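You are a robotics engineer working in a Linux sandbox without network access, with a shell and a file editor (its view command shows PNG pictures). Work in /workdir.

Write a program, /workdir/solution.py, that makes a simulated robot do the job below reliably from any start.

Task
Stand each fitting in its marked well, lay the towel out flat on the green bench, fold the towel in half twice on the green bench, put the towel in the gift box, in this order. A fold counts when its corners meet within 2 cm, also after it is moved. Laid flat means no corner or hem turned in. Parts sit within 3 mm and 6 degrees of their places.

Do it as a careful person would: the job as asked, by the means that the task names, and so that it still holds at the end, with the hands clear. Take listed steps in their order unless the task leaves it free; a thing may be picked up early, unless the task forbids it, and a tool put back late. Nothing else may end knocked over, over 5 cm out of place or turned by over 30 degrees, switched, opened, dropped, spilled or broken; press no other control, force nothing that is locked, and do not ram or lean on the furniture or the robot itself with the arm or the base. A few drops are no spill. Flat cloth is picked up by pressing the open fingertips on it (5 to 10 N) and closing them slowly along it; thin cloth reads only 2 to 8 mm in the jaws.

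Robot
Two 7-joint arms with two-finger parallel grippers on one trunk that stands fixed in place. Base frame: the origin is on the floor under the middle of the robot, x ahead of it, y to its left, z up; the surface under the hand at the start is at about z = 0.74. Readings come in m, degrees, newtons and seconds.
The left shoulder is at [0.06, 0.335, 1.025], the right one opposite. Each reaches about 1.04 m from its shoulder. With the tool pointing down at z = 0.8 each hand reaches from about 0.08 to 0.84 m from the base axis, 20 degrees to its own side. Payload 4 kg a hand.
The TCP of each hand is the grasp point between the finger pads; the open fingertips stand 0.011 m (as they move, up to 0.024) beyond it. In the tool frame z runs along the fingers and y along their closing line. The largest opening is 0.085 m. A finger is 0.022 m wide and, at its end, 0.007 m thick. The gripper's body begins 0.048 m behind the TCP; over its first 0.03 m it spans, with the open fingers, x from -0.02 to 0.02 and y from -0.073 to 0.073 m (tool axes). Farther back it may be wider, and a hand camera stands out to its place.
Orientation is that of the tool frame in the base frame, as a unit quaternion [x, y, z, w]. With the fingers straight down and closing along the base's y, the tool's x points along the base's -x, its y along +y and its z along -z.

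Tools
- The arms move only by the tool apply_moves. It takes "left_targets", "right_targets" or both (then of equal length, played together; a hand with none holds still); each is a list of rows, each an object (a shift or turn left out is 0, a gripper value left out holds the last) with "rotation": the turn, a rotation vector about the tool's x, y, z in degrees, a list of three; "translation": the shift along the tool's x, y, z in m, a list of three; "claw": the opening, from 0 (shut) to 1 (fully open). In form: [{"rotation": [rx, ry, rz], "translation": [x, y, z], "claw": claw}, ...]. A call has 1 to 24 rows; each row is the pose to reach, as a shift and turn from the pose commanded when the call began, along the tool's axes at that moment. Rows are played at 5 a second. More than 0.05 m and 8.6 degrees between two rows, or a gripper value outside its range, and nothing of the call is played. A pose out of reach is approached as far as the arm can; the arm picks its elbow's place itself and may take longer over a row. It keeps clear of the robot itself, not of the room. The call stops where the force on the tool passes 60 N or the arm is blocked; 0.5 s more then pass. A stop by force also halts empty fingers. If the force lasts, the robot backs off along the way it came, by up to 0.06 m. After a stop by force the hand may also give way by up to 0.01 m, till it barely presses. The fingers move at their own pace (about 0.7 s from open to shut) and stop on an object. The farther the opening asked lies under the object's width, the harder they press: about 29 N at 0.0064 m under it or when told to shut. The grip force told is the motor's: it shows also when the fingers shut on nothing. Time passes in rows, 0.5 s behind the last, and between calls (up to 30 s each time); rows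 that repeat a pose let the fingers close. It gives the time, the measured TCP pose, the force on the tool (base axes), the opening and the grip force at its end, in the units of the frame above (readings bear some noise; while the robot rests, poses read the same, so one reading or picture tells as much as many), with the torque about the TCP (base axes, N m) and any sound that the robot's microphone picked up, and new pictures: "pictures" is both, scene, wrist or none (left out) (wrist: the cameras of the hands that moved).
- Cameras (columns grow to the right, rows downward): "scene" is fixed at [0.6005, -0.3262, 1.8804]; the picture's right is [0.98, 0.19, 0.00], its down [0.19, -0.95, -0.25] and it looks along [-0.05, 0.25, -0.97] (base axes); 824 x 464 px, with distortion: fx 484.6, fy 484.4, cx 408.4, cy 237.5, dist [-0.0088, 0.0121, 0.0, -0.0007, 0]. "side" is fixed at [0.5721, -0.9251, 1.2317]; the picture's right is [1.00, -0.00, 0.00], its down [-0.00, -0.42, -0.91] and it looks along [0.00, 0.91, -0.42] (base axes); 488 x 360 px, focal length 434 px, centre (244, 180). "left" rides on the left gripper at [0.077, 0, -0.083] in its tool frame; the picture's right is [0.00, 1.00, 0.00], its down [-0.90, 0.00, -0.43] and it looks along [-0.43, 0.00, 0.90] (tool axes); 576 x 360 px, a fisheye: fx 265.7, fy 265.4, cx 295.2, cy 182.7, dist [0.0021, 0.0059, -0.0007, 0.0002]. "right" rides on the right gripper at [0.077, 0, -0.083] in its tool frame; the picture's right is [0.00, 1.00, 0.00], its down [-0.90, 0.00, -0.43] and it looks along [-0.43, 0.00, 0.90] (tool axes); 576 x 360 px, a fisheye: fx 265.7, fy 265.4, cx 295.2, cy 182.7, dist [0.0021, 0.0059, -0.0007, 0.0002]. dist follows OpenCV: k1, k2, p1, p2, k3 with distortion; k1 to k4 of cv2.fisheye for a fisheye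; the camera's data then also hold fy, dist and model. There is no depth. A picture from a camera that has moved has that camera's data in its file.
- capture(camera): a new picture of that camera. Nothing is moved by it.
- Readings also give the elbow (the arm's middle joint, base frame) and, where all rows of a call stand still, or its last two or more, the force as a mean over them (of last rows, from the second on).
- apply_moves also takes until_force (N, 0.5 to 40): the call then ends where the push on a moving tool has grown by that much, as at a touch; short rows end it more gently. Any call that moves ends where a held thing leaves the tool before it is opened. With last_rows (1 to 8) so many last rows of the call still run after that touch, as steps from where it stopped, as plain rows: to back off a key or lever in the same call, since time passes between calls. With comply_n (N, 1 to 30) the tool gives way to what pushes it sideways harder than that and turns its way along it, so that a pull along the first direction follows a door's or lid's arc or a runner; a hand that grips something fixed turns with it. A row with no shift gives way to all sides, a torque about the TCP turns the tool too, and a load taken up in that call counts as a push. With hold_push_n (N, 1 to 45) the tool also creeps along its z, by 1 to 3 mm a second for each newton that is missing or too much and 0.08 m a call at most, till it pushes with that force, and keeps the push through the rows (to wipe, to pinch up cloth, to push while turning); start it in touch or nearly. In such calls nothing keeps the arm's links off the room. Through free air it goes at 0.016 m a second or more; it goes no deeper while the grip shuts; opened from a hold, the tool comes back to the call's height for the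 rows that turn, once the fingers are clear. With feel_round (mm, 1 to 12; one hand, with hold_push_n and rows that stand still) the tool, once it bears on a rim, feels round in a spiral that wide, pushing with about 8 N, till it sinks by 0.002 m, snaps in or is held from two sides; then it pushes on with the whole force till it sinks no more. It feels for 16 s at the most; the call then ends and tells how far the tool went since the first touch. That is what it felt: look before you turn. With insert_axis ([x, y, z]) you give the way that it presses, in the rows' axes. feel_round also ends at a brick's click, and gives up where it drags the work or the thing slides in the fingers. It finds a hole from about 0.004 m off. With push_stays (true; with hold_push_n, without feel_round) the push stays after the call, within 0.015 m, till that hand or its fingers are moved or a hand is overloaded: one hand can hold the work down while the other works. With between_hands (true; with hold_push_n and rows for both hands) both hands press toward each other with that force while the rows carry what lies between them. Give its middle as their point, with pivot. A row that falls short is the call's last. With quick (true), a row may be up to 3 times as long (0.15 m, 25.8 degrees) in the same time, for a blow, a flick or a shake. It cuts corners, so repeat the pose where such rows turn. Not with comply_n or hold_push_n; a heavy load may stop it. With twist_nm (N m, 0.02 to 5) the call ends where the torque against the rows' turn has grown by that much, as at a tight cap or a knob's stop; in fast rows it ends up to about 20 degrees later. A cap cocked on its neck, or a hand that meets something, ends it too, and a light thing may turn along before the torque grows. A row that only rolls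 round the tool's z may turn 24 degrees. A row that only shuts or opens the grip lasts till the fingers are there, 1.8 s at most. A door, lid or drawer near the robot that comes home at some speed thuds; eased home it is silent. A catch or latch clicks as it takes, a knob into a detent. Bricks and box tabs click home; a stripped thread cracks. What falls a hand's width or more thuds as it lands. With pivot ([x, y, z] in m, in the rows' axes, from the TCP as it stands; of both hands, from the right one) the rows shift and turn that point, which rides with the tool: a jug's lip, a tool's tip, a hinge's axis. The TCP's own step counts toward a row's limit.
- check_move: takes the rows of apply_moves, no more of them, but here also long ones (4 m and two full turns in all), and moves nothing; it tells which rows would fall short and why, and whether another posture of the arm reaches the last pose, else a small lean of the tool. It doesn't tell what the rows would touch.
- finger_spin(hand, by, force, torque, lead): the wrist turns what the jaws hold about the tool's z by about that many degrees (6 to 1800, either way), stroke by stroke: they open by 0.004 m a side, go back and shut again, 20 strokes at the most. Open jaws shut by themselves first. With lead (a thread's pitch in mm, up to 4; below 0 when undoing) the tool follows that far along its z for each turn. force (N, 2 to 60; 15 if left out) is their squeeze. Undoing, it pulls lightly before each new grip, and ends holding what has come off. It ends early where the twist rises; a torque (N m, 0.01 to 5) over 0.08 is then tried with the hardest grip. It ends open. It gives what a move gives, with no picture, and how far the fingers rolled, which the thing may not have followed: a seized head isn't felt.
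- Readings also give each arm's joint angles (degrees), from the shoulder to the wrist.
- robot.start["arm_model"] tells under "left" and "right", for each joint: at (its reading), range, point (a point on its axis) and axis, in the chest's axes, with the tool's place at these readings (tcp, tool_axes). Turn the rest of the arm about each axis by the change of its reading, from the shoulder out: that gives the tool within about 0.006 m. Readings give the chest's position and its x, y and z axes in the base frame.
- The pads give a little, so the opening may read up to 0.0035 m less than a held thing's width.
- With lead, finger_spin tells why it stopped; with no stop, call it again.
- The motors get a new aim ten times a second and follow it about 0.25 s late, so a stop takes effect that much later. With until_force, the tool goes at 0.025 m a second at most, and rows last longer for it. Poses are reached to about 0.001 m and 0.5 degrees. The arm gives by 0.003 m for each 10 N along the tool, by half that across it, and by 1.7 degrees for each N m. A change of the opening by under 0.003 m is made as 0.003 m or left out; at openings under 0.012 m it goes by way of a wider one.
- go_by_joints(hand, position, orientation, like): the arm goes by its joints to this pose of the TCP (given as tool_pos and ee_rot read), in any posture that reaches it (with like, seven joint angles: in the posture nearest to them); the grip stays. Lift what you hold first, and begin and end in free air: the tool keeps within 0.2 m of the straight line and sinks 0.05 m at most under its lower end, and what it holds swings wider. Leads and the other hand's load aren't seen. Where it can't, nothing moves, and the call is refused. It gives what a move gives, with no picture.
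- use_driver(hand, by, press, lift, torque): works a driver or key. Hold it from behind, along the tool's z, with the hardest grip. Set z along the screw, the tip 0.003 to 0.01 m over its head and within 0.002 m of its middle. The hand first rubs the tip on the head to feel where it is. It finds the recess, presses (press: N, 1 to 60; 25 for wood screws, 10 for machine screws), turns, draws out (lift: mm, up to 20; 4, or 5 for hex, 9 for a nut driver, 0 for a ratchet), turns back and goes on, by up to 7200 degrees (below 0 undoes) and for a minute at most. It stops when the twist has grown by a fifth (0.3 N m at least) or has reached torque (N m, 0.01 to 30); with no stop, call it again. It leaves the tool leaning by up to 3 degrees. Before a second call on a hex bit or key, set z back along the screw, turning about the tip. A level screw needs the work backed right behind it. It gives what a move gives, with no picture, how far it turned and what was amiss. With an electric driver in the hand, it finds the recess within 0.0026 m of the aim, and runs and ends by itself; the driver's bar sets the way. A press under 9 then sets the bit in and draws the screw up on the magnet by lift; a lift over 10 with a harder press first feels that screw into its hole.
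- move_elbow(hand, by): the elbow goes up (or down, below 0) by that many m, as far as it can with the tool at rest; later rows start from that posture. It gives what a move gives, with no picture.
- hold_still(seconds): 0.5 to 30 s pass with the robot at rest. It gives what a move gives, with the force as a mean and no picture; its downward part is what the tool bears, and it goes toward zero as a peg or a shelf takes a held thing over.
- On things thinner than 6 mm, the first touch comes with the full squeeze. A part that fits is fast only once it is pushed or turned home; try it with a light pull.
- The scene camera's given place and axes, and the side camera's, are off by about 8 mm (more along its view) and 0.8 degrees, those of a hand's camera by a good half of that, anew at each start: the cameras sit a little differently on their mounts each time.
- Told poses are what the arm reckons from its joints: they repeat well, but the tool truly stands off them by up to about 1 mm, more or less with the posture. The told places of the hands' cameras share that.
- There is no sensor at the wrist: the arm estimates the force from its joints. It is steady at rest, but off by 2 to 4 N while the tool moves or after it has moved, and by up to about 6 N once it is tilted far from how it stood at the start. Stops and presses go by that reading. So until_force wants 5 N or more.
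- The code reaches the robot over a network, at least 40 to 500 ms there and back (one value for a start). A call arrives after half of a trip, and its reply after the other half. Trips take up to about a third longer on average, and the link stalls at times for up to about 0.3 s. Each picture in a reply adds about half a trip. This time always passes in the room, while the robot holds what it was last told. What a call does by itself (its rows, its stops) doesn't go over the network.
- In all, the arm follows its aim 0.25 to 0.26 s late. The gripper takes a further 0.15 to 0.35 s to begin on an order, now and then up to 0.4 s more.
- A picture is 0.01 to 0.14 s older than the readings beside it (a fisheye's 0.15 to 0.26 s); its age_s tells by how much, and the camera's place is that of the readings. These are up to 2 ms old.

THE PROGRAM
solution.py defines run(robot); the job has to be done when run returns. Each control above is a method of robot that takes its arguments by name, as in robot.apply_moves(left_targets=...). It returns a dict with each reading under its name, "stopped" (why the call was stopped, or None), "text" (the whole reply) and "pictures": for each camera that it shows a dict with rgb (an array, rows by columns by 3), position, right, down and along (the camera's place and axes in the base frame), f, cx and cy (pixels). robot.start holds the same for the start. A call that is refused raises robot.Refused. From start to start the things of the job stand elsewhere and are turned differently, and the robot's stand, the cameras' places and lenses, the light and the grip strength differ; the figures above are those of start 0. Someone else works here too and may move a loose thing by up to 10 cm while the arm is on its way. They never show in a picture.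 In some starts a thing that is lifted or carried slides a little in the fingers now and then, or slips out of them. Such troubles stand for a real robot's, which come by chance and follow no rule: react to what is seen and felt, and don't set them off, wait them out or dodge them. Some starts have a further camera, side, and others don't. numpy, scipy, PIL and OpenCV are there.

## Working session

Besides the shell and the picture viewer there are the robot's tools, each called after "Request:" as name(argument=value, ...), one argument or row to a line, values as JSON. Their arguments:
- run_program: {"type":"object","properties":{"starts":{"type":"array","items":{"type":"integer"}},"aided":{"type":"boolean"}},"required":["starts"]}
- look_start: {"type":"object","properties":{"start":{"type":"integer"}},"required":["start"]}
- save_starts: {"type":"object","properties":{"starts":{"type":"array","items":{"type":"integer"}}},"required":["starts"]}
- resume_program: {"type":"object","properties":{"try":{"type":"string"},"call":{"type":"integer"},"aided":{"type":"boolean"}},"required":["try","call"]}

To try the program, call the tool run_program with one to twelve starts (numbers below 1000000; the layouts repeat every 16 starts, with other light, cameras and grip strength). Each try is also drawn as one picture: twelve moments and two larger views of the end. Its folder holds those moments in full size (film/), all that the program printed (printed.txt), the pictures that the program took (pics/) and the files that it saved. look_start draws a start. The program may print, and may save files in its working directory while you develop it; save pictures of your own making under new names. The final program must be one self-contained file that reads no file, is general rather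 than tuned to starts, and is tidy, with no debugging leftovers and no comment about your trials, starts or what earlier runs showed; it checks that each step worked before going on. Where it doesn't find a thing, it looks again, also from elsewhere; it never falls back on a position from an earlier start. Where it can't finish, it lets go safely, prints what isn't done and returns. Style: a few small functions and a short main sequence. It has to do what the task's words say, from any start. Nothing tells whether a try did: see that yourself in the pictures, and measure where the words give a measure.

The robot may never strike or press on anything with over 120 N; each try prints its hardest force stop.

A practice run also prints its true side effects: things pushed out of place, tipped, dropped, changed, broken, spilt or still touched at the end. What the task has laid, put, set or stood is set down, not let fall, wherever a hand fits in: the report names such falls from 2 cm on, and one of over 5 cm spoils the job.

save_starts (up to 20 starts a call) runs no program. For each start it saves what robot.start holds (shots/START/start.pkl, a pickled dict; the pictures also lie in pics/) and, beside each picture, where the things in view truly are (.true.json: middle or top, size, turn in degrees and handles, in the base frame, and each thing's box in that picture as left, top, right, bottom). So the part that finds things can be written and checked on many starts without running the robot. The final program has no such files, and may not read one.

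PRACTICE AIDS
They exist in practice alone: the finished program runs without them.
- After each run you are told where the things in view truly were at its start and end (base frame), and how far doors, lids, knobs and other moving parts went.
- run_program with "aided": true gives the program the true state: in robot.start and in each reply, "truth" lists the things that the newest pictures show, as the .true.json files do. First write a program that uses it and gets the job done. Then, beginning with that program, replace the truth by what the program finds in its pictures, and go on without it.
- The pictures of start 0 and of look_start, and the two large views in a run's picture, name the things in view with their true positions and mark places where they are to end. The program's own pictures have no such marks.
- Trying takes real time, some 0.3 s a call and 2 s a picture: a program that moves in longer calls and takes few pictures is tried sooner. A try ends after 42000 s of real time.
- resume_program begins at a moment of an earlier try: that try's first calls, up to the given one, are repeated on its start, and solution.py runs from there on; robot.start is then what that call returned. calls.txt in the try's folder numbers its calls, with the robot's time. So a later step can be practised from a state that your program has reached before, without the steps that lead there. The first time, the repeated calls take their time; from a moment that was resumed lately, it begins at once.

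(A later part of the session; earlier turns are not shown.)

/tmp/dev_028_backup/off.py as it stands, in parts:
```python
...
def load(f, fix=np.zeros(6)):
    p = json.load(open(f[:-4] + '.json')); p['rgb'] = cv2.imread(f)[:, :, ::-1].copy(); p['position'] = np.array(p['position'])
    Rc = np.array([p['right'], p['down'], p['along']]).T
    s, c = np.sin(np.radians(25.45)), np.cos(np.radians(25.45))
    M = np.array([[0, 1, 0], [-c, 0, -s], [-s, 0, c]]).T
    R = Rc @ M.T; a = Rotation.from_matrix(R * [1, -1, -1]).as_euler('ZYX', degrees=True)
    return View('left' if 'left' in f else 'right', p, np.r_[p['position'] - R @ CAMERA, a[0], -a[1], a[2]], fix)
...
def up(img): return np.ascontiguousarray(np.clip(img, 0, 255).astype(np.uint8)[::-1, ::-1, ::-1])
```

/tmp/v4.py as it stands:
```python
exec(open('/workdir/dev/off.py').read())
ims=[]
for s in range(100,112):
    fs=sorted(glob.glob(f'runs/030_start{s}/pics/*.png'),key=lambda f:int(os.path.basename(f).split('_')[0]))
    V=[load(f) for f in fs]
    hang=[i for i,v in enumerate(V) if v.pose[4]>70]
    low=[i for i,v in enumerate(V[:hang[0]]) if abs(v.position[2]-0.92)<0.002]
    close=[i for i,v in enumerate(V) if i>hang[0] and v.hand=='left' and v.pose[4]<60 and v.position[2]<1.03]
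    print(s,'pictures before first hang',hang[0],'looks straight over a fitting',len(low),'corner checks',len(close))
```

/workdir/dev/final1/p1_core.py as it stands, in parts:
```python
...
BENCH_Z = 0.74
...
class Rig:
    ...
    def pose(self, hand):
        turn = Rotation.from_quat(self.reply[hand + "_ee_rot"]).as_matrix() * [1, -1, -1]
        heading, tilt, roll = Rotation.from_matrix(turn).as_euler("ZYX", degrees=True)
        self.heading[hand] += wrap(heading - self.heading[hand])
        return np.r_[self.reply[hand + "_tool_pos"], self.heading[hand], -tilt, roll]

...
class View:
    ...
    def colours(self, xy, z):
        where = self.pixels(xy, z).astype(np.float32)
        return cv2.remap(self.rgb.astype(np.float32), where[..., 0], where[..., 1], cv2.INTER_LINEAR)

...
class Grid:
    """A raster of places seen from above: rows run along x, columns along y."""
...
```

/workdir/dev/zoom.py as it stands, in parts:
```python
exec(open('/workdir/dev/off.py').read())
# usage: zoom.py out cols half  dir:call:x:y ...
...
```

```bash
cd /workdir; sed -i "s#pics/\*.png'),#pics/*t.png'),#" /tmp/v4.py; python3 /tmp/v4.py; grep -n "truth\|open(\|pickle\|imwrite" solution.py; cmp solution.py runs/030_start100/solution.py && echo "solution.py is the tried version"
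```

```text
100 pictures before first hang 25 looks straight over a fitting 4 corner checks 3
101 pictures before first hang 24 looks straight over a fitting 4 corner checks 6
102 pictures before first hang 29 looks straight over a fitting 5 corner checks 3
103 pictures before first hang 32 looks straight over a fitting 7 corner checks 3
104 pictures before first hang 24 looks straight over a fitting 4 corner checks 3
105 pictures before first hang 28 looks straight over a fitting 4 corner checks 6
106 pictures before first hang 30 looks straight over a fitting 6 corner checks 6
107 pictures before first hang 34 looks straight over a fitting 10 corner checks 3
108 pictures before first hang 37 looks straight over a fitting 10 corner checks 5
109 pictures before first hang 24 looks straight over a fitting 4 corner checks 3
110 pictures before first hang 29 looks straight over a fitting 6 corner checks 6
111 pictures before first hang 29 looks straight over a fitting 6 corner checks 6
solution.py is the tried version
```

```bash
cd /workdir; cat > /tmp/v5.py <<'E'
exec(open('/workdir/dev/off.py').read())
rows=[]
for s in (102,103,106,107,108,110,111):
    fs=sorted(glob.glob(f'runs/030_start{s}/pics/*t.png'),key=lambda f:int(os.path.basename(f).split('_')[0]))
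    V=[load(f) for f in fs[:45]]
    hang=[i for i,v in enumerate(V) if v.pose[4]>70][0]
    ims=[]
    for f,v in zip(fs,V[:hang]):
        if abs(v.position[2]-0.92)<0.002:
            g=Grid(v.position[:2]-0.06,v.position[:2]+0.06,0.0007); im=cv2.resize(up(v.colours(g.xy,BENCH_Z+.012)),(170,170))
            cv2.putText(im,f'{s} #{os.path.basename(f)[:3]}',(2,13),0,.45,(255,255,255),1); cv2.putText(im,'%.3f %.3f'%tuple(v.position[:2]),(2,165),0,.45,(255,255,255),1); ims.append(im)
    rows.append(np.hstack(ims+[np.zeros((170,170,3),np.uint8)]*(10-len(ims))))
cv2.imwrite('/tmp/a.png',np.vstack(rows))
E
python3 /tmp/v5.py
```

```text
(no output)
```

View /tmp/a.png

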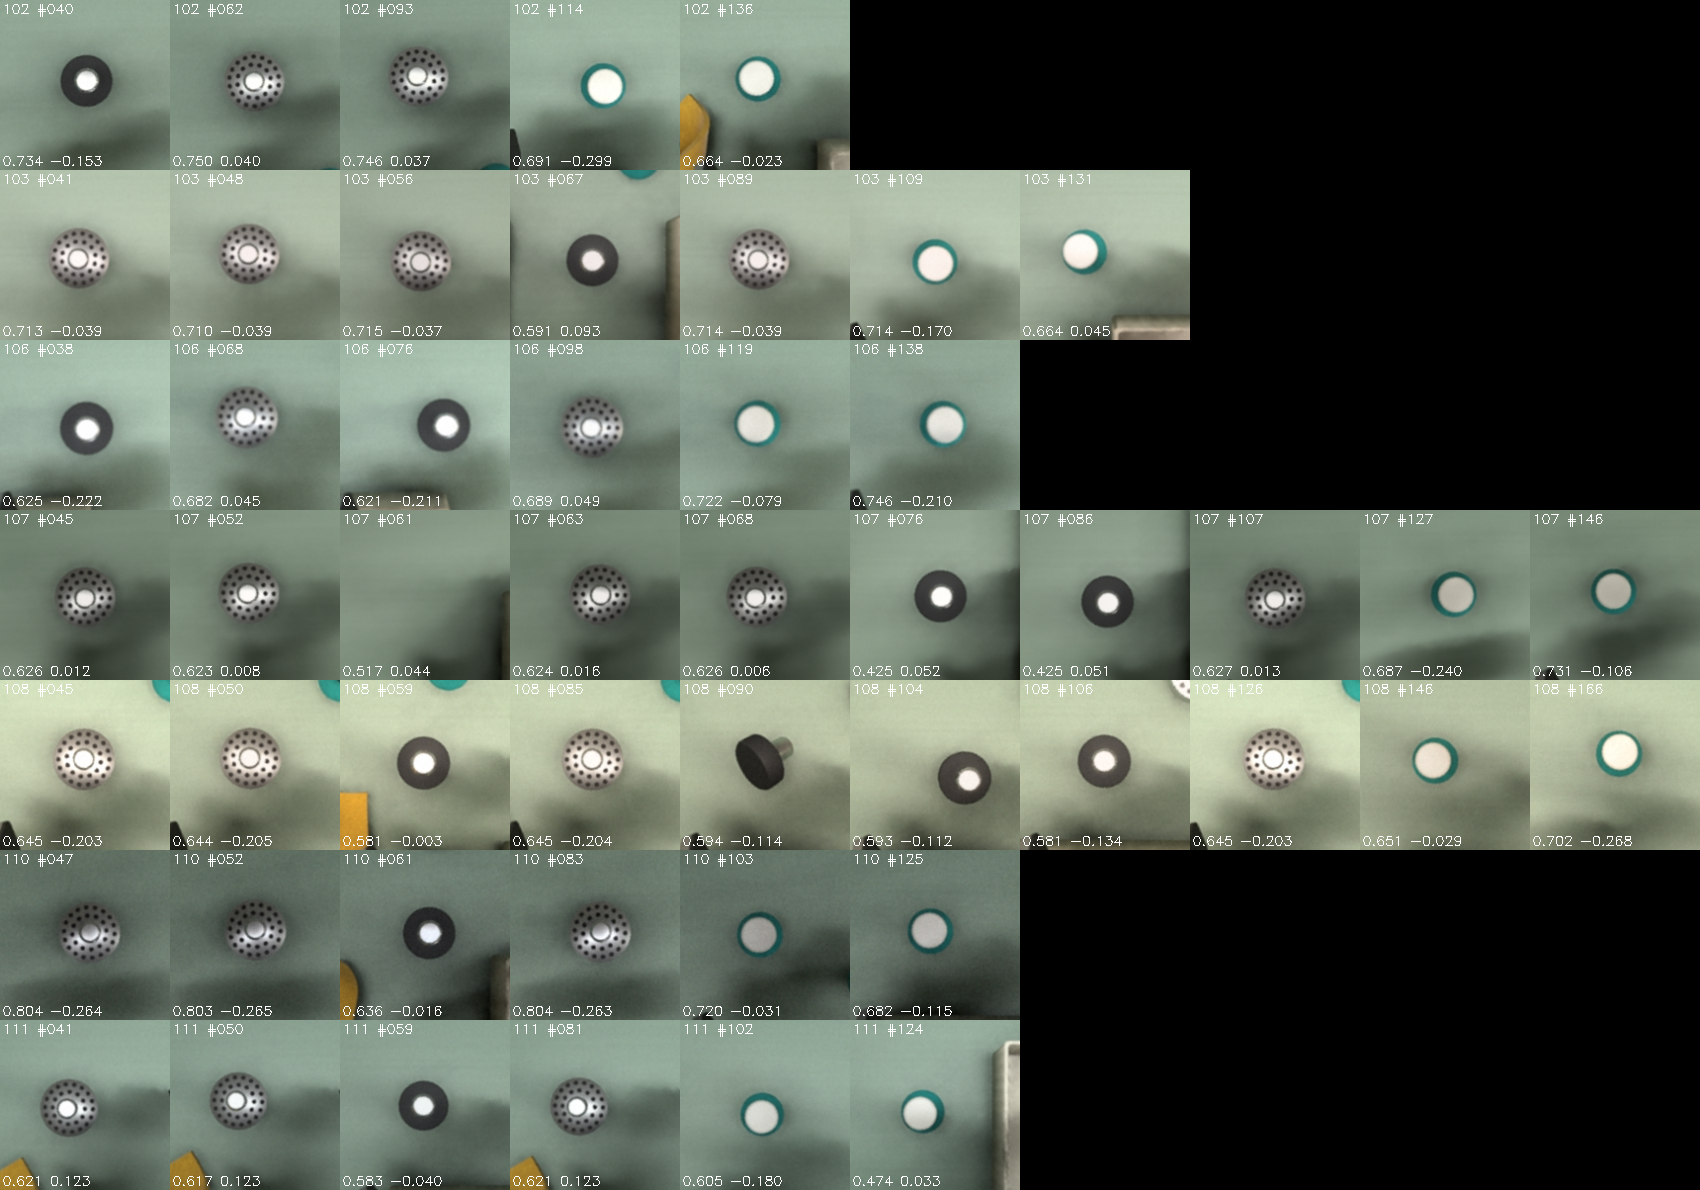

